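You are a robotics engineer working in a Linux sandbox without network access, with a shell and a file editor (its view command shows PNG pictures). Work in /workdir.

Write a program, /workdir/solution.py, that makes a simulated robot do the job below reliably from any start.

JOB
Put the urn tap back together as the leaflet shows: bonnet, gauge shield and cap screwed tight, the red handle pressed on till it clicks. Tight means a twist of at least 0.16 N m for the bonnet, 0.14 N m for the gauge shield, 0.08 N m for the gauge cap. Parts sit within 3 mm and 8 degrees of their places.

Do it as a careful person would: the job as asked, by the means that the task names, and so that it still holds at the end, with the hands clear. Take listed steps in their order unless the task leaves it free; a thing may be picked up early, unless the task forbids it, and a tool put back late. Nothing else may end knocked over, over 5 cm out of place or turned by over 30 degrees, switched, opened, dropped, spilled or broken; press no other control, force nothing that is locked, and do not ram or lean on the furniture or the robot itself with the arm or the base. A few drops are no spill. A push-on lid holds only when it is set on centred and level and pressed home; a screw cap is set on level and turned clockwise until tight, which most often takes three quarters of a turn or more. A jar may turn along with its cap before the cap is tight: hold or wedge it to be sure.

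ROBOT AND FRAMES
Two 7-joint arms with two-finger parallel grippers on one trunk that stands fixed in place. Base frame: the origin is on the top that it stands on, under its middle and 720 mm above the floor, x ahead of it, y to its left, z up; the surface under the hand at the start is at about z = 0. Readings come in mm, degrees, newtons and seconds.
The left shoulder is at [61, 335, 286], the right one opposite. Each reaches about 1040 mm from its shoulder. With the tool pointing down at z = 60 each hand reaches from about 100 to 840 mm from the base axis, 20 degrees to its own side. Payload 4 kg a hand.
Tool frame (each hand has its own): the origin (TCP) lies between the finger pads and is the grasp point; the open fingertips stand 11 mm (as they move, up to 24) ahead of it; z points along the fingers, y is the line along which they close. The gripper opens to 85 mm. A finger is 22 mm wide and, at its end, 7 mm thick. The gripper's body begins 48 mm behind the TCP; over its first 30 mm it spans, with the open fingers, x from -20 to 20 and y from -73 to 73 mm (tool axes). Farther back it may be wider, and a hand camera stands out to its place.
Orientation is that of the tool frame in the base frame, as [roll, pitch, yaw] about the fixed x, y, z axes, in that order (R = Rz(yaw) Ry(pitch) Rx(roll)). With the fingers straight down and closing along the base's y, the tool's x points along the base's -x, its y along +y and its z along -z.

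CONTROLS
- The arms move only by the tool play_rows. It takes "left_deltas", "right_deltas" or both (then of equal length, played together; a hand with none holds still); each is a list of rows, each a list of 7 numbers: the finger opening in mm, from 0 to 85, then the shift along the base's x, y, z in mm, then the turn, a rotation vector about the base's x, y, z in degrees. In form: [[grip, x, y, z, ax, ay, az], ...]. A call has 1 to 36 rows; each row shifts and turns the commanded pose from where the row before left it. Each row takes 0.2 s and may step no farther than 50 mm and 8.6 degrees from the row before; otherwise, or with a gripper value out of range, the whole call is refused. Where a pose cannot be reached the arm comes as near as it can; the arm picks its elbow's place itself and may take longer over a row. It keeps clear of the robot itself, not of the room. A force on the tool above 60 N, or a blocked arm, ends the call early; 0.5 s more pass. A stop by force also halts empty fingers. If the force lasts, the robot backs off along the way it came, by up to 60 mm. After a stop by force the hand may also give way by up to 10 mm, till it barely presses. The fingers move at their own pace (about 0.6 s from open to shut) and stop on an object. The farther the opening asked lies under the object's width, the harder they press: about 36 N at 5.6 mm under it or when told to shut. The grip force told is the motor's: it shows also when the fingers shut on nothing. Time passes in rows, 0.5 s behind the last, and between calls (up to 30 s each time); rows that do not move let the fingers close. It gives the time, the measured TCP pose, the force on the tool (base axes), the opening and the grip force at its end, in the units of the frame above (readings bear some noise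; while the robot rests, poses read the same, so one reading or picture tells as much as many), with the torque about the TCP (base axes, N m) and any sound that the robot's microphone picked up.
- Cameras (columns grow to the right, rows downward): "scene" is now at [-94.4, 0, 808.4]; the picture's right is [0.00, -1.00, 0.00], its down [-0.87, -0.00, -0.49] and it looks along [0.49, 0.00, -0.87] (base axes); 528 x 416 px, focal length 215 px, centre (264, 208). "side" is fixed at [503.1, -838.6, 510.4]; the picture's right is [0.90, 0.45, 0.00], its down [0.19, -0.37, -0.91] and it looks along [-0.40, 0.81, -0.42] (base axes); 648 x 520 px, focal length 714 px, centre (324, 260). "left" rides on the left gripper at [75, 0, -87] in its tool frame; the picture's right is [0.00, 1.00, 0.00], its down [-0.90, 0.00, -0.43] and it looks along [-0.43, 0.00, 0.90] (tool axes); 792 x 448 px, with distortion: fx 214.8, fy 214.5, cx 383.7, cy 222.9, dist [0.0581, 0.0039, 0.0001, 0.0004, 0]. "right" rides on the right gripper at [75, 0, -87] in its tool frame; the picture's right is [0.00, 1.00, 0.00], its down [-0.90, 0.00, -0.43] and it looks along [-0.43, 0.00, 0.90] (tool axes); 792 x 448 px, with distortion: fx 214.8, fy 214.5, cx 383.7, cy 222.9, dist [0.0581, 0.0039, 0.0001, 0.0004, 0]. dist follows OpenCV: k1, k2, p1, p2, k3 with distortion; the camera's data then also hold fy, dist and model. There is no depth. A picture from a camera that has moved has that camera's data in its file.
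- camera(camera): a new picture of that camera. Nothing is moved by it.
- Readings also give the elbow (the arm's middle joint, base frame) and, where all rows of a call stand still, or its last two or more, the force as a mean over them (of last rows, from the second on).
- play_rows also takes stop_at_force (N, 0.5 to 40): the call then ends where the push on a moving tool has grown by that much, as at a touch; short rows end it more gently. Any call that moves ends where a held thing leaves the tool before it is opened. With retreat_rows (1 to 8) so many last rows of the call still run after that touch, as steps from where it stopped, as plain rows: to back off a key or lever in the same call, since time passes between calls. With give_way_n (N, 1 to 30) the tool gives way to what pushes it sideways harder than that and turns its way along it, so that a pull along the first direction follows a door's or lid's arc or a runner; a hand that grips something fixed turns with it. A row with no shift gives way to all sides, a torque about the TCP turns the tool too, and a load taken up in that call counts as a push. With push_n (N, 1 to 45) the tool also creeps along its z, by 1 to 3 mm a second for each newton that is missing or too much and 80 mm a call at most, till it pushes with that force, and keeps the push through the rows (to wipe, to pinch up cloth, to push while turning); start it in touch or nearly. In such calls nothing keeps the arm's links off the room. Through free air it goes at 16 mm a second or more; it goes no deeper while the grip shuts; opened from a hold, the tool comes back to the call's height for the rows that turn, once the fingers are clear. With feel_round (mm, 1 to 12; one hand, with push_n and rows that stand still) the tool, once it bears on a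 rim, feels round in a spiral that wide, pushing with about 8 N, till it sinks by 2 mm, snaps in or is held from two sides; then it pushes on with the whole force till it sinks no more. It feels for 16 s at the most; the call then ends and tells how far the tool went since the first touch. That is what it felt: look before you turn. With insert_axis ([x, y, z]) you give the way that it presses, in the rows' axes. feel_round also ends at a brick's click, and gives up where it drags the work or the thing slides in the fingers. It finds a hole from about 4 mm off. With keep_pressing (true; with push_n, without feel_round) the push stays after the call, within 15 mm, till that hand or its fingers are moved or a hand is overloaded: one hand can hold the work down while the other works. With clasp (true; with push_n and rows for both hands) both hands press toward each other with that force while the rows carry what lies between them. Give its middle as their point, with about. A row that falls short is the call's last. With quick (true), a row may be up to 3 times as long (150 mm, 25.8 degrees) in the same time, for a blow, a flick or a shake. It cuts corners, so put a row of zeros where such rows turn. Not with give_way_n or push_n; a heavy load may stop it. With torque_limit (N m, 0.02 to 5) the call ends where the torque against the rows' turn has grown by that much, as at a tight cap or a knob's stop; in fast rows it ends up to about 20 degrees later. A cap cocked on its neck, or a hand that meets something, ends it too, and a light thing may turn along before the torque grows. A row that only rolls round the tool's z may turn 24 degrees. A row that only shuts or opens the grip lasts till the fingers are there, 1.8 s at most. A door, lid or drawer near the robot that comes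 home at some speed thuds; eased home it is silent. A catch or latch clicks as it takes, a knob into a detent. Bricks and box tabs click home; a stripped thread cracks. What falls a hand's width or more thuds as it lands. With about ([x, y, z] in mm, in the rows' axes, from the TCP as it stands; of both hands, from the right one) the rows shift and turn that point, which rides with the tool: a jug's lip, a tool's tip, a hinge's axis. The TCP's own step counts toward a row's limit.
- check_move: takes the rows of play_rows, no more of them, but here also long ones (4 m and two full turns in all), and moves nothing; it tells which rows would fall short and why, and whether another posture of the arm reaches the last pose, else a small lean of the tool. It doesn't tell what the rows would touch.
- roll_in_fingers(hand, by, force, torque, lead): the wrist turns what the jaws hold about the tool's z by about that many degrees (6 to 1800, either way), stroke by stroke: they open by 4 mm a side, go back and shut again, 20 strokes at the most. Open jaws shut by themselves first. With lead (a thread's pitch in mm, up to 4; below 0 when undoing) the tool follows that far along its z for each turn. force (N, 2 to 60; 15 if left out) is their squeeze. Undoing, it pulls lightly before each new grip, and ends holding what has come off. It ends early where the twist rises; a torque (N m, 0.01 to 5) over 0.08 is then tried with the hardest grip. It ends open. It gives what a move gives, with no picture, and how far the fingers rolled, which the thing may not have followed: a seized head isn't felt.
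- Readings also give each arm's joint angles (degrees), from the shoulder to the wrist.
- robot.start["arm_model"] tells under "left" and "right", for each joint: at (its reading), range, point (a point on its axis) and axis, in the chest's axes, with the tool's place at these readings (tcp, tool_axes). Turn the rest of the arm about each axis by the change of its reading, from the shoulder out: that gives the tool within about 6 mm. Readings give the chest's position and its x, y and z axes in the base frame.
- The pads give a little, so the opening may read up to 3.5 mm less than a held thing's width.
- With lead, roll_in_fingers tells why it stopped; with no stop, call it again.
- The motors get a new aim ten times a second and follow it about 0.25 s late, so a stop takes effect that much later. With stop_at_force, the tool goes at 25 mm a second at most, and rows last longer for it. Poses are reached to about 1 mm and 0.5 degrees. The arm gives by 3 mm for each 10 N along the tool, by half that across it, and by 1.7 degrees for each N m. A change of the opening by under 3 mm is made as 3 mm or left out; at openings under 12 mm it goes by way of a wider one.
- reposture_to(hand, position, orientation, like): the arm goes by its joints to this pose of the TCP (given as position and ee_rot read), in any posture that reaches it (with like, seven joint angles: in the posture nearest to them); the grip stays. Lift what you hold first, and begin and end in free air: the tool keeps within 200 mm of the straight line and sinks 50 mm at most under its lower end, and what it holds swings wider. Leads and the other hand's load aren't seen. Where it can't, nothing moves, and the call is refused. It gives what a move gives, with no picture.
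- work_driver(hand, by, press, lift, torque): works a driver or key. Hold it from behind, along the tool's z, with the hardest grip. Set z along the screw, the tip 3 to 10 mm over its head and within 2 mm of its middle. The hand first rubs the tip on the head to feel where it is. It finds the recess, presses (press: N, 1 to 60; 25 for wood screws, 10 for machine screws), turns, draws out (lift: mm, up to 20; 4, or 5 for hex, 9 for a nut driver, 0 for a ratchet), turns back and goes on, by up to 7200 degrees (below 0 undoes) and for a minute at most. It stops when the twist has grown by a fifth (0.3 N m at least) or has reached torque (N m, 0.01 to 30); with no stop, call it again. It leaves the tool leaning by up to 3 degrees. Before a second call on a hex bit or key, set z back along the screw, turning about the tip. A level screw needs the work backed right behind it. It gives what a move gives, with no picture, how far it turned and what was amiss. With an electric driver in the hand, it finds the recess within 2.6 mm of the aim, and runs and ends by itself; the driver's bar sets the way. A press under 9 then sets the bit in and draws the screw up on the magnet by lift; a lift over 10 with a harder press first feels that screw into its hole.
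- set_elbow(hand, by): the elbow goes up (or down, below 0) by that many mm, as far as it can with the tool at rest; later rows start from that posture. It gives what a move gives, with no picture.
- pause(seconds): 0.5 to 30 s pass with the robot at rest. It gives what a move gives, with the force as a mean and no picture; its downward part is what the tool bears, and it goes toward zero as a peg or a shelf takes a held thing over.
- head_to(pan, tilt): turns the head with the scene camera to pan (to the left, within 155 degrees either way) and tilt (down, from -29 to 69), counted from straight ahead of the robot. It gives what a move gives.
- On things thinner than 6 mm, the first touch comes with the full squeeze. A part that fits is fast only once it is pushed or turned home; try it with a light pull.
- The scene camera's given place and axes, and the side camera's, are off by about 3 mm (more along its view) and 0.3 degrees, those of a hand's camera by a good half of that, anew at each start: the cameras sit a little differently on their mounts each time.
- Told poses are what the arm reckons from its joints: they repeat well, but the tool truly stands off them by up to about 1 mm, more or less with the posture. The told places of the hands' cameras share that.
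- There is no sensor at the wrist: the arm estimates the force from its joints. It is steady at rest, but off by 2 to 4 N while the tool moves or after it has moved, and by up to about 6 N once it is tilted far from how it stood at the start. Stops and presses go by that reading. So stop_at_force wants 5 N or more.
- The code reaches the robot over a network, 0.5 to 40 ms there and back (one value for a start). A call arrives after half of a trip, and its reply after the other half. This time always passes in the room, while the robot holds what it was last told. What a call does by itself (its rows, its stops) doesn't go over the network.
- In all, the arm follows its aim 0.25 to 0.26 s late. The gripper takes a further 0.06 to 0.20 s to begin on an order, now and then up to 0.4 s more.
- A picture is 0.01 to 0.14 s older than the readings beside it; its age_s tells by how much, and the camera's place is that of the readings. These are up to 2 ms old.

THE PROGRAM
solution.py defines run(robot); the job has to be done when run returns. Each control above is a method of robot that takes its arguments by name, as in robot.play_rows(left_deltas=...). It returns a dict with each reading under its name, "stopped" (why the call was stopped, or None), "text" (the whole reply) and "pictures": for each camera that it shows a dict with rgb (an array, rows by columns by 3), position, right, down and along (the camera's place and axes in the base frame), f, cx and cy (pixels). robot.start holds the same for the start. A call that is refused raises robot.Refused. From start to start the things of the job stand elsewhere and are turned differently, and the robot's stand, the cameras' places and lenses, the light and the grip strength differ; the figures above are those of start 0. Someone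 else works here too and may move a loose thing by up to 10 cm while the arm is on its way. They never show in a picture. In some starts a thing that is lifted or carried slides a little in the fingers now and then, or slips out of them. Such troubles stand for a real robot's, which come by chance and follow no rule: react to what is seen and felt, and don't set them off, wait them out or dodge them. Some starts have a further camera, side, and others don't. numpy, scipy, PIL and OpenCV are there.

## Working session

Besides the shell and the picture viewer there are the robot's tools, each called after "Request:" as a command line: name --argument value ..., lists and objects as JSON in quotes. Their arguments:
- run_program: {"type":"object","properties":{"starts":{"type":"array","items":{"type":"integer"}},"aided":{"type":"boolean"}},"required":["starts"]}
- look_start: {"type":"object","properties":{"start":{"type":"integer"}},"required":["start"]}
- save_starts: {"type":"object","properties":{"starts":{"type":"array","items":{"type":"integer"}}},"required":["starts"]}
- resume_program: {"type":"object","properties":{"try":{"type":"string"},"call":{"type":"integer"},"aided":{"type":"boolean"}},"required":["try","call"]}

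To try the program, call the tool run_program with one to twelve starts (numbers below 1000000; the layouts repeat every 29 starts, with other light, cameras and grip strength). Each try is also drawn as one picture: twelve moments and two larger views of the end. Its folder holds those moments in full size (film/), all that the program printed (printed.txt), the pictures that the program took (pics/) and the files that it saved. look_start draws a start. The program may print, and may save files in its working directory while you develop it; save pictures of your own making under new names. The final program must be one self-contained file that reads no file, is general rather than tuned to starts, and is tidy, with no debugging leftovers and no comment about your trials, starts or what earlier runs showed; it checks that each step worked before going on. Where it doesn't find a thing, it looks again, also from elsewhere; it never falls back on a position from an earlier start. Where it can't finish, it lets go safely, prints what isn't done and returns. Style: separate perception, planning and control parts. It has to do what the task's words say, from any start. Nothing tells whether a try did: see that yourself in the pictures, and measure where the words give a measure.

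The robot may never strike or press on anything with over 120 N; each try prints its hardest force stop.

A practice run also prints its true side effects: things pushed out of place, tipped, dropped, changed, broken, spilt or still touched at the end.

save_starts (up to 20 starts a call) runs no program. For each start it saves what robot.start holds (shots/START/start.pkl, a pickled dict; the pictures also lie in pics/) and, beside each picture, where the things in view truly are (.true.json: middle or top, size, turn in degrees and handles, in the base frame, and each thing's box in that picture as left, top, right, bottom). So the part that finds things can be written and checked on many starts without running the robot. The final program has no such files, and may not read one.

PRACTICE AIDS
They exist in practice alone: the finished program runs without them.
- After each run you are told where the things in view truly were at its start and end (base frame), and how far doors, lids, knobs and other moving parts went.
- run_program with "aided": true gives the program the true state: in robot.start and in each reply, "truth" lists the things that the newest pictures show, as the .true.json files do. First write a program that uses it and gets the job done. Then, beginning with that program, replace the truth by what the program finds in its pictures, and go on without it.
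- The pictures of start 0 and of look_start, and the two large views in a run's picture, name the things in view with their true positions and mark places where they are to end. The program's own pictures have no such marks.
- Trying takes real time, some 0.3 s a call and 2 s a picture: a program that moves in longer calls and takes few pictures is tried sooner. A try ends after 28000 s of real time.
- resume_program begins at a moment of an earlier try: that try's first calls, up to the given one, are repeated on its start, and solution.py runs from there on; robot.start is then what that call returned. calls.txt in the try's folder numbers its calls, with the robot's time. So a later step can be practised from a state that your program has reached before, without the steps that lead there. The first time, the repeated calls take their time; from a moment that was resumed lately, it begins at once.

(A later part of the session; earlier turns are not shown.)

```bash
cd /workdir && ls && ls src runs && wc -l src/*.py && cat src/a_geometry.py src/b_shapes.py
```

```text
dev.py
e1.py
e2.py
e3.py
e4.py
e5.py
e6.py
explib.py
gripcal.pkl
k.py
mk.sh
mkexp.py
pics
runs
sheet.py
shots
show.py
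solution.py
src
start0
t1.py
t10.py
t11.py
t2.py
t3.py
t4.py
t5.py
t6.py
t7.py
t8.py
t9.py
tab.py
tapfit.pkl
v
runs:
003_start0
004_start0
005_start0
006_start0
007_start0
008_start0
009_start0
010_start0
011_start0
012_start0
013_start0
014_start0
015_start0
016_start0
016_start1
016_start10
016_start11
016_start2
016_start3
016_start4
016_start5
016_start6
016_start7
016_start8
016_start9

src:
a_geometry.py
b_shapes.py
c_models.py
d_view.py
e_fit.py
h_kin.py
m_arm.py
   99 src/a_geometry.py
  109 src/b_shapes.py
   55 src/c_models.py
   92 src/d_view.py
   61 src/e_fit.py
   74 src/h_kin.py
   96 src/m_arm.py
  586 total
"""Reassemble the urn tap with a two-armed robot, in the order of its leaflet.

Lengths are in mm, angles in degrees, places in the robot's base frame unless said otherwise.
Sections: geometry and models, perception, planning, control, the job.
"""
from copy import copy
from dataclasses import dataclass, field

import cv2
import numpy as np
from scipy import ndimage
from scipy.spatial.transform import Rotation

# ======================================================================================
# Geometry
# ======================================================================================

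HANDS = ("left", "right")
X, Y, Z = np.eye(3)


def unit(v):
    v = np.asarray(v, float)
    return v / np.maximum(np.linalg.norm(v, axis=-1, keepdims=True), 1e-12)


def turn(axis, degrees):
    """Rotation matrix about an axis."""
    return Rotation.from_rotvec(unit(axis) * np.radians(degrees)).as_matrix()


def heading(degrees):
    """Level unit vector."""
    return np.array([np.cos(np.radians(degrees)), np.sin(np.radians(degrees)), 0.0])


def bearing(v):
    return np.degrees(np.arctan2(v[1], v[0]))


def wrap(degrees, period=360.0):
    return (degrees + period / 2) % period - period / 2


def angle_between(a, b):
    return np.degrees(np.arccos(np.clip(unit(a) @ unit(b), -1, 1)))


def swing(a, b):
    """The shortest rotation that takes direction a to direction b."""
    axis = np.cross(a, b)
    if np.linalg.norm(axis) < 1e-9:
        axis = np.cross(a, X if abs(a[0]) < 0.9 else Y)
    return turn(axis, angle_between(a, b))


@dataclass(frozen=True)
class Pose:
    """A frame: origin p, and axes as the columns of R."""
    p: np.ndarray
    R: np.ndarray = field(default_factory=lambda: np.eye(3))

    def __matmul__(self, other):
        return Pose(self.p + self.R @ other.p, self.R @ other.R)

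    def inverse(self):
        return Pose(-self.R.T @ self.p, self.R.T)

    def apply(self, points):
        return np.asarray(points, float) @ self.R.T + self.p

    def local(self, points):
        return (np.asarray(points, float) - self.p) @ self.R

    def shifted(self, by):
        return Pose(self.p + by, self.R)

    def turned(self, R, about=None):
        about = self.p if about is None else about
        return Pose(about + R @ (self.p - about), R @ self.R)

    def toward(self, other, share):
        """The pose that far along the straight way to another."""
        spin = Rotation.from_matrix(other.R @ self.R.T).as_rotvec()
        return Pose(self.p + share * (other.p - self.p), Rotation.from_rotvec(share * spin).as_matrix() @ self.R)

    def gap(self, other):
        """Distance and angle to another pose."""
        return np.linalg.norm(other.p - self.p), np.degrees(Rotation.from_matrix(other.R @ self.R.T).magnitude())

    @property
    def axis(self):
        return self.R[:, 2]


def tool_down(yaw):
    """Tool axes with the fingers straight down and the hand's camera on the side that yaw names."""
    return np.column_stack([heading(yaw), heading(yaw - 90), -Z])


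# ======================================================================================
# Shapes
# ======================================================================================


def line_samples(a, b, spacing):
    """Points along a straight edge, with their tangents."""
    a, b = np.asarray(a, float), np.asarray(b, float)
    n = max(int(np.linalg.norm(b - a) / spacing), 1)
    return a + (np.arange(n)[:, None] + 0.5) / n * (b - a), np.tile(unit(b - a), (n, 1))


def ring_samples(radius, height, spacing):
    """Points round a circle about z, with their tangents."""
    a = np.linspace(0, 2 * np.pi, max(int(2 * np.pi * radius / spacing), 12), endpoint=False)
    return (np.column_stack([radius * np.cos(a), radius * np.sin(a), np.full(len(a), height)]),
            np.column_stack([-np.sin(a), np.cos(a), 0 * a]))


def joined(samples):
    return tuple(np.concatenate(column) for column in zip(*samples))


class Lathe:
    """A body turned about z. Outline and bore are lists of (height, radius), from below."""

    def __init__(self, outline, bore=(), rings=None, sides=True):
        self.outline = np.array(outline, float)
        self.bore = np.array(bore, float).reshape(-1, 2)
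        ends = self.outline[[0, -1], 0]
        self.rings = rings or list(outline) + [(h, r) for h, r in bore if h in ends]
        self.sides = sides

    def radius(self, height):
        return np.interp(height, *self.outline.T, left=-1, right=-1)

    def inside(self, points):
        r, h = np.hypot(points[..., 0], points[..., 1]), points[..., 2]
        solid = r < self.radius(h)
        return solid & (r > np.interp(h, *self.bore.T, left=-1, right=-1)) if len(self.bore) else solid

    def edges(self, eye, spacing):
        """The sharp rings, and the lines where the side turns away from an eye."""
        samples = [ring_samples(r, h, spacing) for h, r in self.rings]
        for (h0, r0), (h1, r1) in zip(self.outline, self.outline[1:]):
            if self.sides and h1 - h0 > spacing:
                cosine = (r0 + (r1 - r0) / (h1 - h0) * (eye[2] - h0)) / max(np.hypot(*eye[:2]), 1e-6)
                for side in (-1, 1) if abs(cosine) < 1 else ():
                    out = heading(bearing(eye) + side * np.degrees(np.arccos(cosine)))
                    samples.append(line_samples(r0 * out + h0 * Z, r1 * out + h1 * Z, spacing))
        return joined(samples)

    def hulls(self):
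        """Convex pieces, each as its corner points."""
        around = np.array([heading(a) for a in range(0, 360, 20)])
        return [np.vstack([r0 * around + h0 * Z, r1 * around + h1 * Z])
                for (h0, r0), (h1, r1) in zip(self.outline, self.outline[1:]) if h1 > h0]


class Block:
    """A box from corner low to corner high; its width along x may flare toward the top."""

    def __init__(self, low, high, flare=0.0):
        self.low, self.high, self.flare = np.array(low, float), np.array(high, float), flare
        self.corners = np.array([[x + side * flare * top, y, z] for side, x in ((-1, low[0]), (1, high[0]))
                                 for y in (low[1], high[1]) for top, z in enumerate((low[2], high[2]))], float)

    def inside(self, points):
        more = self.flare * (points[..., 2:] - self.low[2]) / (self.high[2] - self.low[2]) * X
        return ((points > self.low - more) & (points < self.high + more)).all(-1)

    def edges(self, eye, spacing):
        return joined(line_samples(self.corners[i], self.corners[i | bit], spacing)
                      for i in range(8) for bit in (1, 2, 4) if not i & bit)

    def hulls(self):
        return [self.corners]


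class Shape:
    """A thing made of pieces, each with its pose. Plain pieces hide edges but show none."""

    def __init__(self, *pieces, plain=(), spacing=1.2):
        def placed(group):
            return [piece if isinstance(piece, tuple) else (piece, Pose(np.zeros(3))) for piece in group]
        self.drawn, self.spacing = placed(pieces), spacing
        self.pieces = self.drawn + placed(plain)
        self.hulls = [pose.apply(hull) for piece, pose in self.pieces for hull in piece.hulls()]
        self.corners = np.vstack(self.hulls or [np.zeros((0, 3))])

    def inside(self, points):
        return np.any([piece.inside(pose.local(points)) for piece, pose in self.pieces], axis=0)

    def hides(self, points, eye):
        """Whether the thing stands between points and an eye."""
        steps = np.concatenate([np.arange(0.7, 12, 1.2), np.arange(12, 130, 2.5)])
        return self.inside(points[:, None] + unit(eye - points)[:, None] * steps[:, None]).any(1)

    def edges(self, eye):
        """Points and tangents of the edges that an eye sees."""
        samples = []
        for piece, pose in self.drawn:
            points, tangents = piece.edges(pose.local(eye), self.spacing)
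            samples.append((pose.apply(points), tangents @ pose.R.T))
        points, tangents = joined(samples)
        seen = ~self.hides(points, eye)
        return points[seen], tangents[seen]
```

```bash
cd /workdir && cat src/c_models.py src/d_view.py src/e_fit.py
```

```text
def at(x=0.0, y=0.0, z=0.0, R=np.eye(3)):
    return Pose(np.array([x, y, z], float), R)


def ring(radius, low, high, bore=None):
    """An upright cylinder of which only the top face gives sharp edges."""
    return Lathe([(low, radius), (high, radius)], [(high - 12, bore), (high, bore)] if bore else (),
                 rings=[(high, r) for r in (radius, bore) if r], sides=False)


WIDE_RIM, NARROW_RIM, NARROW_X = 72.0, 90.0, 67.9

TAP = Shape(Block([-33.9, -33.4, 0], [135, 33.4, 6.5]), Block([106.5, -19.5, 7], [117.3, 19.5, 71.5]),
            ring(15.3, 40, WIDE_RIM, 12.1), (ring(11.9, 40, NARROW_RIM, 8.1), at(NARROW_X)),
            *[(ring(4.7, 6, 12), at(x, y)) for x in (-24.1, 126.8) for y in (-25, 25)],
            plain=[(Lathe([(0, 11), (105, 11)]), at(z=48, R=turn(Y, 90))), Block([96, -16, 32], [106, 16, 64]),
                   Lathe([(18, 8), (40, 8)])], spacing=2.0)
SHAPES = dict(
    cup=Shape(Lathe([(0, 8.5), (3, 10.6), (22, 10.6)], [(6, 5.2), (22, 5.2)])),
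    stem=Shape(Lathe([(0, 3.1), (2, 4), (14, 4), (14, 7.9), (17.3, 7.9), (17.3, 4), (50.7, 4), (52.5, 3.1)],
                     rings=[(0, 3.1), (14, 7.9), (17.3, 7.9), (17.3, 4), (52.3, 3.3)])),
    spring=Shape(Lathe([(0, 7.2), (16, 7.2)], [(8, 5.3), (16, 5.3)])),
    bonnet=Shape(Lathe([(0, 20.2), (23, 20.3), (41.5, 14)], [(30, 4.6), (41.5, 4.6)],
                       rings=[(0, 20.2), (41.5, 14), (41.5, 4.6)])),
    handle=Shape(Lathe([(0, 10), (16.2, 10)], [(0, 5), (12, 5)]), Block([-6.9, -4.7, 16.2], [6.9, 4.7, 49.4], 3.7)),
    seal=Shape(Lathe([(0, 7), (8, 7)], [(3, 3), (8, 3)]), spacing=0.8),
    tube=Shape(Lathe([(0, 7), (100, 7)])),
    shield=Shape(Lathe([(0, 15.8), (14, 15.8), (14, 11.8), (96, 11.8)], [(0, 12), (14, 12), (14, 8.5), (96, 8.5)])),
    cap=Shape(Lathe([(0, 15.7), (13.5, 15.7), (15, 14.2)], rings=[(0, 15.7), (15, 14.2)])),
)

FINGER_EDGES = np.array([
    [[10.32, 48.62, 8.04], [9.83, 42.35, 8.48]], [[8.15, 42.65, 10.84], [-4.46, 42.65, 11.04]],
    [[-11.2, 42.65, 5.08], [-11.26, 42.65, -23.98]], [[10.17, 49.48, 2.24], [11.1, 48.51, 7.34]],
    [[6.67, 55.95, -21.04], [6.93, 55.62, -5.07]], [[16.74, 33.31, -62.78], [16.71, 40.26, -54.6]],
    [[9.62, 14.66, -48.32], [9.47, 7.72, -48.25]], [[9.65, 6.94, -48.6], [9.55, 0.95, -50.16]],
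    [[6.19, 66.94, -32.74], [6.69, 60.49, -30.93]], [[-12.43, 62.28, -39.45], [-12.41, 60.82, -50.65]],
    [[7.62, 22.65, -53.93], [7.76, 20.14, -51.74]], [[7.53, 19.47, -51.19], [7.52, 16.09, -49.72]],
    [[11.52, 72.04, -56.12], [11.49, 74.04, -40.6]]])


def fingertips(opening):
    """How far the fingertips stand ahead of the TCP."""
    return np.sqrt(57.5 ** 2 - (37 - (85.4 - opening) / 2) ** 2) - 33


def finger_blocks(opening):
    """Pads, knuckles and links of both fingers, in the tool frame."""
    tip, y = fingertips(opening), opening / 2
    one = [([-11, y, tip - 8], [11, y + 8, tip]), ([-11, y, tip - 38], [11, y + 13, tip - 8]),
           ([-20, y, tip - 58], [20, y + 32, tip - 38]), ([-20, 0, -95], [20, max(y + 32, 64), tip - 58])]
    return [Block(low, high) for low, high in one] + [
        Block([low[0], -high[1], low[2]], [high[0], -low[1], high[2]]) for low, high in one]

class View:
    """A picture with the pinhole camera that took it."""

    def __init__(self, picture, pose=None):
        self.rgb = np.asarray(picture["rgb"], np.uint8)
        self.pose = pose or self.told_pose(picture)
        self.focal = np.array([picture["f"], picture.get("fy", picture["f"])], float)
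        self.centre = np.array([picture["cx"], picture["cy"]], float) - 0.5
        self.dist = np.array(picture.get("dist", np.zeros(5)), float)
        self.slopes = None
        self.covered = np.zeros(self.rgb.shape[:2], np.uint8)

    @staticmethod
    def told_pose(picture):
        axes = np.column_stack([picture["right"], picture["down"], picture["along"]])
        return Pose(np.array(picture["position"], float), Rotation.from_matrix(axes).as_matrix())

    def project(self, points):
        """Pixels of points; those behind the camera or far off its axis land outside the picture."""
        c = self.pose.local(points)
        x, y = np.moveaxis(np.clip(c[..., :2] / np.maximum(c[..., 2:], 1e-3), -4, 4), -1, 0)
        k1, k2, p1, p2, k3 = self.dist
        r2 = x * x + y * y
        grow = 1 + r2 * (k1 + r2 * (k2 + r2 * k3))
        bent = np.stack([x * grow + 2 * p1 * x * y + p2 * (r2 + 2 * x * x),
                         y * grow + 2 * p2 * x * y + p1 * (r2 + 2 * y * y)], -1)
        return np.where(c[..., 2:] > 1, bent * self.focal + self.centre, -1e3)

    def rays(self, pixels):
        matrix = np.array([[self.focal[0], 0, self.centre[0]], [0, self.focal[1], self.centre[1]], [0, 0, 1]])
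        flat = cv2.undistortPointsIter(np.asarray(pixels, float).reshape(-1, 1, 2), matrix, self.dist, None, None,
                                       (cv2.TERM_CRITERIA_COUNT, 30, 0))[:, 0]
        return unit(np.column_stack([flat, np.ones(len(flat))]) @ self.pose.R.T)

    def on_level(self, pixels, z):
        """Where the rays of pixels meet the level z."""
        rays = self.rays(pixels)
        return self.pose.p + rays * (z - self.pose.p[2]) / np.minimum(rays[:, 2:], -1e-3)

    def sees(self, pixels, border=3):
        return ((pixels > border) & (pixels < np.array(self.rgb.shape[1::-1]) - 1 - border)).all(-1)

    def draw(self, mask, hulls):
        """Fill the outlines of convex pieces into a mask."""
        for hull in hulls:
            pixels = self.project(hull)
            pixels = pixels[pixels[:, 0] > -999]
            if len(pixels) > 2:
                cv2.fillConvexPoly(mask, cv2.convexHull(np.round(pixels * 8).astype(np.int32)), 1, shift=3)
        return mask

    def cover(self, hulls):
        """The same view, less what these convex pieces stand in front of."""
        view = copy(self)
        view.covered = self.covered | cv2.dilate(self.draw(np.zeros_like(self.covered), hulls), np.ones((5, 5)))
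        return view

    def shows(self, points):
        pixels = self.project(points)
        inside = self.sees(pixels)
        column, row = np.moveaxis(np.round(pixels * inside[..., None]).astype(int), -1, 0)
        return inside & (self.covered[row, column] == 0)

    def normals(self, points, tangents):
        """Pixels of edge points, and the edges' normals in the picture."""
        pixels = self.project(points)
        along = unit(self.project(points + 0.2 * tangents) - pixels)
        return pixels, along[:, ::-1] * [1, -1]

    def steepness(self, pixels, normals):
        """How fast the colour changes across edges at pixels (any shape that ends in points by 2)."""
        if self.slopes is None:
            smooth = cv2.GaussianBlur(self.rgb.astype(np.float32), (0, 0), 0.6)
            self.slopes = [cv2.Scharr(smooth, cv2.CV_32F, *order) / 32 for order in ((1, 0), (0, 1))]
        grid = pixels.reshape(-1, len(normals), 2).astype(np.float32)
        dx, dy = (cv2.remap(slope, grid, None, cv2.INTER_CUBIC) for slope in self.slopes)
        across = np.linalg.norm(dx * normals[:, :1] + dy * normals[:, 1:], axis=-1)
        along = np.linalg.norm(dx * normals[:, 1:] - dy * normals[:, :1], axis=-1)
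        return np.maximum(across - 0.5 * along, 0).reshape(pixels.shape[:-1])

    def nearest_edges(self, pixels, normals, reach):
        """How far along its normal the picture's edge lies from each pixel, and how clear it is (0 to 1)."""
        steps = np.arange(-reach - 0.25, reach + 0.3, 0.25)
        steep = self.steepness(pixels + steps[:, None, None] * normals, normals)
        before, here, after = steep[:-2], steep[1:-1], steep[2:]
        peaks = np.where((here >= before) & (here > after), here, 0)
        best = (np.sqrt(peaks) * np.exp(-0.5 * (steps[1:-1, None] / reach) ** 2)).argmax(0), np.arange(len(pixels))
        bend = np.maximum(2 * here[best] - before[best] - after[best], 1e-6)
        offsets = steps[1:-1][best[0]] + 0.125 * np.clip((after[best] - before[best]) / bend, -1, 1)
        return offsets, np.clip((peaks[best] - 3) / 12, 0, 1)



@dataclass
class Match:
    """A fitted pose, with the share of the shape's edges that the pictures bear out."""
    pose: Pose
    score: float


def fit(shape, guess, views, spread, pivot=np.zeros(3), axes=np.eye(3), reaches=(4, 3, 2, 1.5, 1.2, 1.2), keep=None):
    """Move a shape until its edges lie on those in the pictures.

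    spread tells how far the guess may be off: three shifts along axes, and three turns about them at the shape's pivot.
    keep, if given, picks the edge points (in the shape's frame) that are to count.
    """
    centre, state = guess.apply(pivot), np.zeros(6)
    spread = np.maximum(np.array(spread, float), 1e-3)
    pose, score = guess, 0.0
    for reach in reaches:
        slopes, offsets, clarity = [], [], []
        for view in views:
            points, tangents = shape.edges(pose.local(view.pose.p))
            wanted = view.shows(pose.apply(points)) & (keep(points) if keep else True)
            if wanted.sum() < 6:
                continue
            points = pose.apply(points[wanted])
            pixels, normals = view.normals(points, tangents[wanted] @ pose.R.T)
            offset, clear = view.nearest_edges(pixels, normals, reach)
            push = np.column_stack([((view.project(points + 0.1 * a) - pixels) * normals).sum(1) / 0.1 for a in axes.T])
            lever = np.radians((points - pose.apply(pivot)) @ axes)
            slopes.append(np.hstack([push, np.cross(lever, push)]))
            offsets.append(offset)
            clarity.append(clear)
        if not slopes:
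            return Match(guess, 0.0)
        slopes, offsets, clarity = np.vstack(slopes), np.concatenate(offsets), np.concatenate(clarity)
        step, noise = np.zeros(6), 0.25 ** 2 * max(len(offsets) / 25, 1)
        for _ in range(4):
            weights = clarity / (1 + ((offsets - slopes @ step) / max(reach / 3, 0.4)) ** 2) ** 2 / noise
            step = np.linalg.solve(slopes.T @ (slopes * weights[:, None]) + np.diag(spread ** -2),
                                   slopes.T @ (weights * offsets) - state / spread ** 2)
        state += step
        spin = Rotation.from_rotvec(np.radians(axes @ state[3:])).as_matrix()
        pose = guess.turned(spin, centre).shifted(axes @ state[:3])
        score = np.mean((abs(offsets - slopes @ step) < 0.7) * np.minimum(2 * clarity, 1))
    return Match(pose, score)


def camera_mount(picture, tool):
    """Where a hand's camera sits on its tool, from the outline of the open fingers in its picture."""
    view = View(picture, tool.inverse() @ View.told_pose(picture))
    outline = Shape()
    edges = joined(line_samples(a * side, b * side, np.linalg.norm(b - a) / 8.5)
                   for a, b in FINGER_EDGES for side in ([1, 1, 1], [1, -1, 1]))
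    outline.edges = lambda eye: edges
    shifts = np.mgrid[-5:6, -5:6, -5:6].reshape(3, -1).T
    _, normals = view.normals(*edges)
    sharp = np.minimum(view.steepness(view.project(edges[0] + shifts[:, None]), normals), 20).mean(1)
    match = fit(outline, at(*shifts[sharp.argmax()]), [view], [3, 3, 3, 0.15, 0.15, 0.15], pivot=view.pose.p,
                reaches=(3, 2, 1.5, 1.5))
    return match.pose.inverse() @ view.pose, match.score
```

```bash
cd /workdir && cat src/h_kin.py src/m_arm.py; cat mk.sh mkexp.py; cat dev.py show.py
```

```text
class ArmModel:
    """Kinematics of one seven-joint arm, for many postures at a time."""

    def __init__(self, description, chest):
        self.reference = np.array(description["at"], float)
        self.low, self.high = np.array(description["range"], float).T
        self.points = chest.apply(description["point"])
        self.axes = unit(np.array(description["axis"], float) @ chest.R.T)
        self.tool = chest @ Pose(np.array(description["tcp"], float),
                                 Rotation.from_matrix(np.array(description["tool_axes"]).T).as_matrix())
        points, axes, _, _ = (a[0] for a in self.forward(np.zeros((1, 7))))
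        self.foot = points[0] * [1, 1, 0]
        self.shoulder = np.array([*points[0, :2], points[1, 2]])
        self.upper, self.fore = points[3, 2] - points[1, 2], points[5, 2] - points[3, 2]
        self.stretched = self.forward(np.zeros((1, 7)))[3][0]
        self.hand = self.forward(np.zeros((1, 7)))[2][0, 2] - points[5, 2]
        self.signs = np.sign(axes[:, 1] + axes[:, 2])

    def forward(self, q):
        """Joint places, joint axes, tool places and tool axes of postures q (n by 7)."""
        q = np.radians(np.atleast_2d(q) - self.reference)
        R, p = np.broadcast_to(np.eye(3), (len(q), 3, 3)), np.zeros((len(q), 3))
        points, axes = [], []
        for j in range(7):
            points.append(R @ self.points[j] + p)
            axes.append(R @ self.axes[j])
            K = np.cross(np.eye(3), self.axes[j])
            R = R @ (np.eye(3) + np.sin(q[:, j, None, None]) * K + (1 - np.cos(q[:, j, None, None])) * (K @ K))
            p = points[-1] - R @ self.points[j]
        return np.stack(points, 1), np.stack(axes, 1), R @ self.tool.p + p, R @ self.tool.R

    def pose(self, q):
        _, _, p, R = self.forward(q)
        return Pose(p[0], R[0])

    def follow(self, q, p, R, rounds=4):
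        """Postures near q that put the tool at places p with axes R, and whether they do."""
        q, lever = np.array(np.atleast_2d(q), float), 200.0
        for n in range(rounds + 1):
            points, axes, at, has = self.forward(q)
            spin = Rotation.from_matrix(R @ has.transpose(0, 2, 1)).as_rotvec()
            error = np.hstack([p - at, lever * spin])
            if n == rounds:
                return q, np.linalg.norm(error, axis=1) < 1.5
            J = np.concatenate([np.cross(axes, at[:, None] - points), lever * axes], 2)
            weights = np.linalg.solve(J.transpose(0, 2, 1) @ J + 25.0 * np.eye(6), error[..., None])
            q += np.degrees((J @ weights)[..., 0])

    def solve(self, p, R, swivel):
        """Postures for tool places p and axes R, with the elbow swung from its highest place by swivel."""
        wrist = p - self.hand * R[:, :, 2] - self.shoulder
        span = np.linalg.norm(wrist, axis=1, keepdims=True)
        ahead = unit(wrist)
        side = unit(np.cross(Z, ahead))
        swivel = np.radians(swivel)[:, None]
        outward = np.cross(ahead, side) * np.cos(swivel) + side * np.sin(swivel)
        along = np.clip((self.upper ** 2 - self.fore ** 2 + span ** 2) / (2 * span), -self.upper, self.upper)
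        upper = unit(ahead * along + outward * np.sqrt(np.maximum(self.upper ** 2 - along ** 2, 1.0)))
        fore = unit(wrist - upper * self.upper)
        q, frame = np.zeros((len(p), 7)), np.broadcast_to(np.eye(3), R.shape)
        for j, link in ((0, upper), (2, fore), (4, R[:, :, 2])):
            v = np.einsum("nji,nj->ni", frame, link)
            q[:, j], q[:, j + 1] = np.arctan2(v[:, 1], v[:, 0]), np.arccos(np.clip(v[:, 2], -1, 1))
            frame = frame @ Rotation.from_euler("ZY", q[:, j:j + 2]).as_matrix()
        rest = frame.transpose(0, 2, 1) @ R @ self.stretched.T
        q[:, 6] = np.arctan2(rest[:, 1, 0], rest[:, 0, 0])
        q, reached = self.follow(np.degrees(q) * self.signs, p, R)
        return wrap(q), reached

    def slack(self, q):
        """Degrees to the nearest joint limit."""
        return np.minimum(q - self.low, self.high - q).min(-1)



# ======================================================================================
# Control
# ======================================================================================

ROW_SHIFT, ROW_TURN, ROWS_A_CALL = 45.0, 8.4, 36


class Body:
    """The robot with its newest readings."""

    def __init__(self, robot):
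        self.robot, self.readings, self.heard = robot, robot.start, []
        chest = Pose(np.array(robot.start["chest position"], float),
                     Rotation.from_matrix(np.array(robot.start["chest axes"], float).T).as_matrix())
        self.arms = {hand: Arm(self, hand, ArmModel(robot.start["arm_model"][hand], chest)) for hand in HANDS}

    def call(self, control, **arguments):
        self.readings = getattr(self.robot, control)(**arguments)
        if self.readings.get("heard"):
            self.heard.append(str(self.readings["heard"]))
        return self.readings


class Arm:
    """One arm with its gripper and camera."""

    def __init__(self, body, hand, model):
        self.body, self.hand, self.model = body, hand, model
        self.side = 1 if hand == "left" else -1
        self.aim, self.asked_opening = self.pose, min(self.opening, 85.0)
        self.mount, _ = camera_mount(body.robot.start["pictures"][hand], self.pose)

    def reading(self, name):
        return np.array(self.body.readings[f"{self.hand}_{name}"], float)

    @property
    def pose(self):
        return Pose(self.reading("position"), Rotation.from_euler("xyz", self.reading("ee_rot"), True).as_matrix())

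    @property
    def opening(self):
        return float(self.reading("width"))

    @property
    def joints(self):
        return self.reading("joint angles")

    def picture(self):
        return View(self.body.robot.camera(camera=self.hand)["pictures"][self.hand], self.pose @ self.mount)

    def rows(self, poses, shift=ROW_SHIFT, spin=ROW_TURN):
        """Rows that lead the commanded pose through poses in straight lines."""
        rows = []
        for start, end in zip([self.aim, *poses], poses):
            move, twist = end.p - start.p, Rotation.from_matrix(end.R @ start.R.T).as_rotvec(degrees=True)
            n = int(np.ceil(max(np.linalg.norm(move) / shift, np.linalg.norm(twist) / spin, 1e-6)))
            rows += [[float(v) for v in (self.asked_opening, *move / n, *twist / n)]] * n
        return rows

    def reaches(self, *poses):
        """Whether the robot says that it can take the tool through these poses."""
        reply = self.body.robot.check_move(**{f"{self.hand}_deltas": self.rows(poses, 4000, 90)})
        return "every row is in reach" in reply["text"]

    def play(self, rows, **options):
        """Play rows and keep track of the commanded pose; tells why they were stopped, if so."""
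        for first in range(0, len(rows), ROWS_A_CALL):
            batch = rows[first:first + ROWS_A_CALL]
            stopped = self.body.call("play_rows", **{f"{self.hand}_deltas": batch}, **options)["stopped"]
            for row in batch:
                self.aim = self.aim.shifted(row[1:4]).turned(Rotation.from_rotvec(row[4:], degrees=True).as_matrix())
            distance, angle = self.aim.gap(self.pose)
            if stopped or distance > 4 or angle > 3 or "push_n" in options:
                self.aim = self.pose
            if stopped:
                return stopped
        return None

    def move(self, *poses, opening=None, shift=ROW_SHIFT, **options):
        """Go through poses; tells whether the tool got to the last one."""
        if opening is not None:
            self.asked_opening = float(opening)
        stopped = self.play(self.rows(poses, shift), **options)
        distance, angle = self.pose.gap(poses[-1])
        return not stopped and distance < 4 and angle < 3

    def reposture(self, pose, joints):
        try:
            self.body.call("reposture_to", hand=self.hand, position=pose.p.tolist(), like=joints.tolist(),
                           orientation=Rotation.from_matrix(pose.R).as_euler("xyz", degrees=True).tolist())
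        except self.body.robot.Refused:
            return False
        self.aim = self.pose
        return True
cat src/*.py dev.py > k.py
import sys,glob
from k import *
d=pickle.load(open('shots/0/start.pkl','rb'))
MT={}
for h in HANDS:
    m,_=camera_mount(d['pictures'][h],toolpose(d,h)); MT[h]=[*m.p.tolist(),*np.degrees(Rotation.from_matrix(m.R).as_rotvec()).tolist()]
src=''.join(open(f).read() for f in ['src/a_geometry.py','src/b_shapes.py','src/c_models.py','src/d_view.py','src/e_fit.py','src/h_kin.py'])
open('solution.py','w').write(src+'\nAM=%r\nMT=%r\n'%(json.loads(json.dumps(d['arm_model'])),MT)+open('explib.py').read()+open(sys.argv[1]).read())
import pickle,glob,json,sys,time
from sheet import sheet
np.set_printoptions(precision=2,suppress=True,linewidth=200)
def tri(obs):
    A=np.zeros((3,3));b=np.zeros(3)
    for v,px in obs:
        d=v.rays([px])[0];M=np.eye(3)-np.outer(d,d);A+=M;b+=M@v.pose.p
    p=np.linalg.solve(A,b)
    return p,[np.linalg.norm(v.project(p)-px).round(1) for v,px in obs]
def loadpic(f):
    d=json.load(open(f[:-4]+'.json')); d['rgb']=cv2.imread(f)[:,:,::-1].copy(); return d
def toolpose(r,h): return Pose(np.array(r[h+'_position'],float), Rotation.from_euler('xyz',r[h+'_ee_rot'],degrees=True).as_matrix())
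def zoom(v,centre,half=50,k=5,pts=(),gain=1.0,cols=((0,0,255),(255,0,0),(0,255,255),(255,0,255))):
    c=np.round(v.project(np.array(centre,float)) if len(centre)==3 else centre).astype(int)
    hx,hy=(half,half) if np.isscalar(half) else half
    M=np.array([[k,0,(hx-c[0])*k],[0,k,(hy-c[1])*k]],float)
    im=cv2.warpAffine(cv2.convertScaleAbs(v.rgb[:,:,::-1],alpha=gain),M,(int(2*hx*k),int(2*hy*k)),flags=cv2.INTER_CUBIC)
    for P,col in zip(pts,cols):
        P=np.asarray(P,float)
        if len(P)==0: continue
        for u in (v.project(P) if P.shape[-1]==3 else P).reshape(-1,2):
            u=M@[*u,1]
            if abs(u).max()<5000: cv2.circle(im,(int(u[0]*8),int(u[1]*8)),8,col,-1,cv2.LINE_AA,3)
    return im
def circ(c,r,n=60,R=np.eye(3)):
    a=np.linspace(0,2*np.pi,n,endpoint=False); return np.array(c)+r*np.stack([np.cos(a),np.sin(a),0*a],1)@R.T
def seg(a,b,n=20): return np.linspace(np.array(a,float),np.array(b,float),n)
def boxpts(lo,hi,n=15):
    c=np.array([[x,y,z] for x in (lo[0],hi[0]) for y in (lo[1],hi[1]) for z in (lo[2],hi[2])],float)
    return np.vstack([seg(c[i],c[j],n) for i in range(8) for j in range(i) if bin(i^j).count('1')==1])
from scipy.optimize import least_squares
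MOUNT={'left':Pose(np.array([74.5,0.2,-86.7]),Rotation.from_matrix(np.array([[0,1,0],[-.903,0,-.43],[-.43,0,.903]]).T).as_matrix())}
def delta(v): return Pose(np.array(v[:3],float),Rotation.from_rotvec(np.radians(v[3:6])).as_matrix())
def paramfit(build,x0,views,prior=None,reaches=(5,3,2,1.5,1.5,1.2),verbose=True):
    """build(x,k,eye=None)->(shape,pose,campose); numeric fit with fixed sample topology per round"""
    x=np.array(x0,float)
    def raw(x,k):
        sh,pose,cp=build(x,k); eye=pose.local(cp.p)
        S=[]
        for piece,pp in sh.drawn:
            S.append(rawedges(piece,pp.local(eye),pp))
        p,t=joined(S); return sh,pose,cp,eye,p,t
    for reach in reaches:
        data=[]
        for k,v in enumerate(views):
            sh,pose,cp,eye,p,t=raw(x,k); v.pose=cp
            keep=~sh.hides(p,eye)&v.sees(v.project(pose.apply(p)))
            u,n=v.normals(pose.apply(p[keep]),t[keep]@pose.R.T)
            o,w=v.nearest_edges(u,n,reach); data.append((keep,u+o[:,None]*n,n,np.sqrt(w/(1+(o/max(reach/3,0.35))**2))))
        def res(y):
            R=[]
            for k,v in enumerate(views):
                sh,pose,cp,eye,p,t=raw(y,k); v.pose=cp; keep,u,n,w=data[k]
                R.append(w*((v.project(pose.apply(p[keep]))-u)*n).sum(1))
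            if prior is not None: R.append((y-x0)/np.array(prior)*0.8)
            return np.concatenate(R)
        r=least_squares(res,x,max_nfev=3,method='trf',x_scale='jac'); x=r.x
        res(x)
    if verbose: print('median res',np.median(abs(r.fun)))
    return x,data
def rawedges(piece,eye,pp):
    def ls(a,b,n): 
        return a+(np.arange(n)[:,None]+.5)/n*(b-a),np.tile(unit(b-a),(n,1))
    if isinstance(piece,Block):
        S=[ls(piece.corners[i],piece.corners[i|b],24) for i in range(8) for b in (1,2,4) if not i&b]
    else:
        a=np.linspace(0,2*np.pi,48,endpoint=False)
        S=[(np.column_stack([r*np.cos(a),r*np.sin(a),h+0*a]),np.column_stack([-np.sin(a),np.cos(a),0*a])) for h,r in piece.rings]
        for (h0,r0),(h1,r1) in zip(piece.outline,piece.outline[1:]):
            if piece.sides and h1-h0>0.01:
                c=(r0+(r1-r0)/(h1-h0)*(eye[2]-h0))/max(np.hypot(*eye[:2]),1e-6)
                for s in (-1,1):
                    out=heading(bearing(eye)+s*np.degrees(np.arccos(np.clip(c,-1,1))))
                    k=1 if abs(c)<1 else 0.5
                    S.append(ls(k*r0*out+h0*Z,k*r1*out+h1*Z,12))
    p,t=joined(S); return pp.apply(p),t@pp.R.T
from k import *
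import importlib.util
def load(run):
    return pickle.load(open(glob.glob(f'runs/{run}*/log.pkl')[0],'rb'))
if __name__=='__main__':
    L=load(sys.argv[1]); ims=[]
    print([(i,l['name']) for i,l in enumerate(L)])
    for i in sys.argv[2:]:
        l=L[int(i)]; v=View(l['pic'])
        if l['cam'] in HANDS: im=zoom(v,(384,255),(80,80),3,gain=1.3)[::-1,::-1].copy()
        else: im=zoom(v,(266,0,110),(80,80),3)
        cv2.putText(im,f'{i} {l["name"]}',(5,20),0,.6,(255,255,255),2); ims.append(im)
    sheet(ims,min(len(ims),4),'v/a.png')
```

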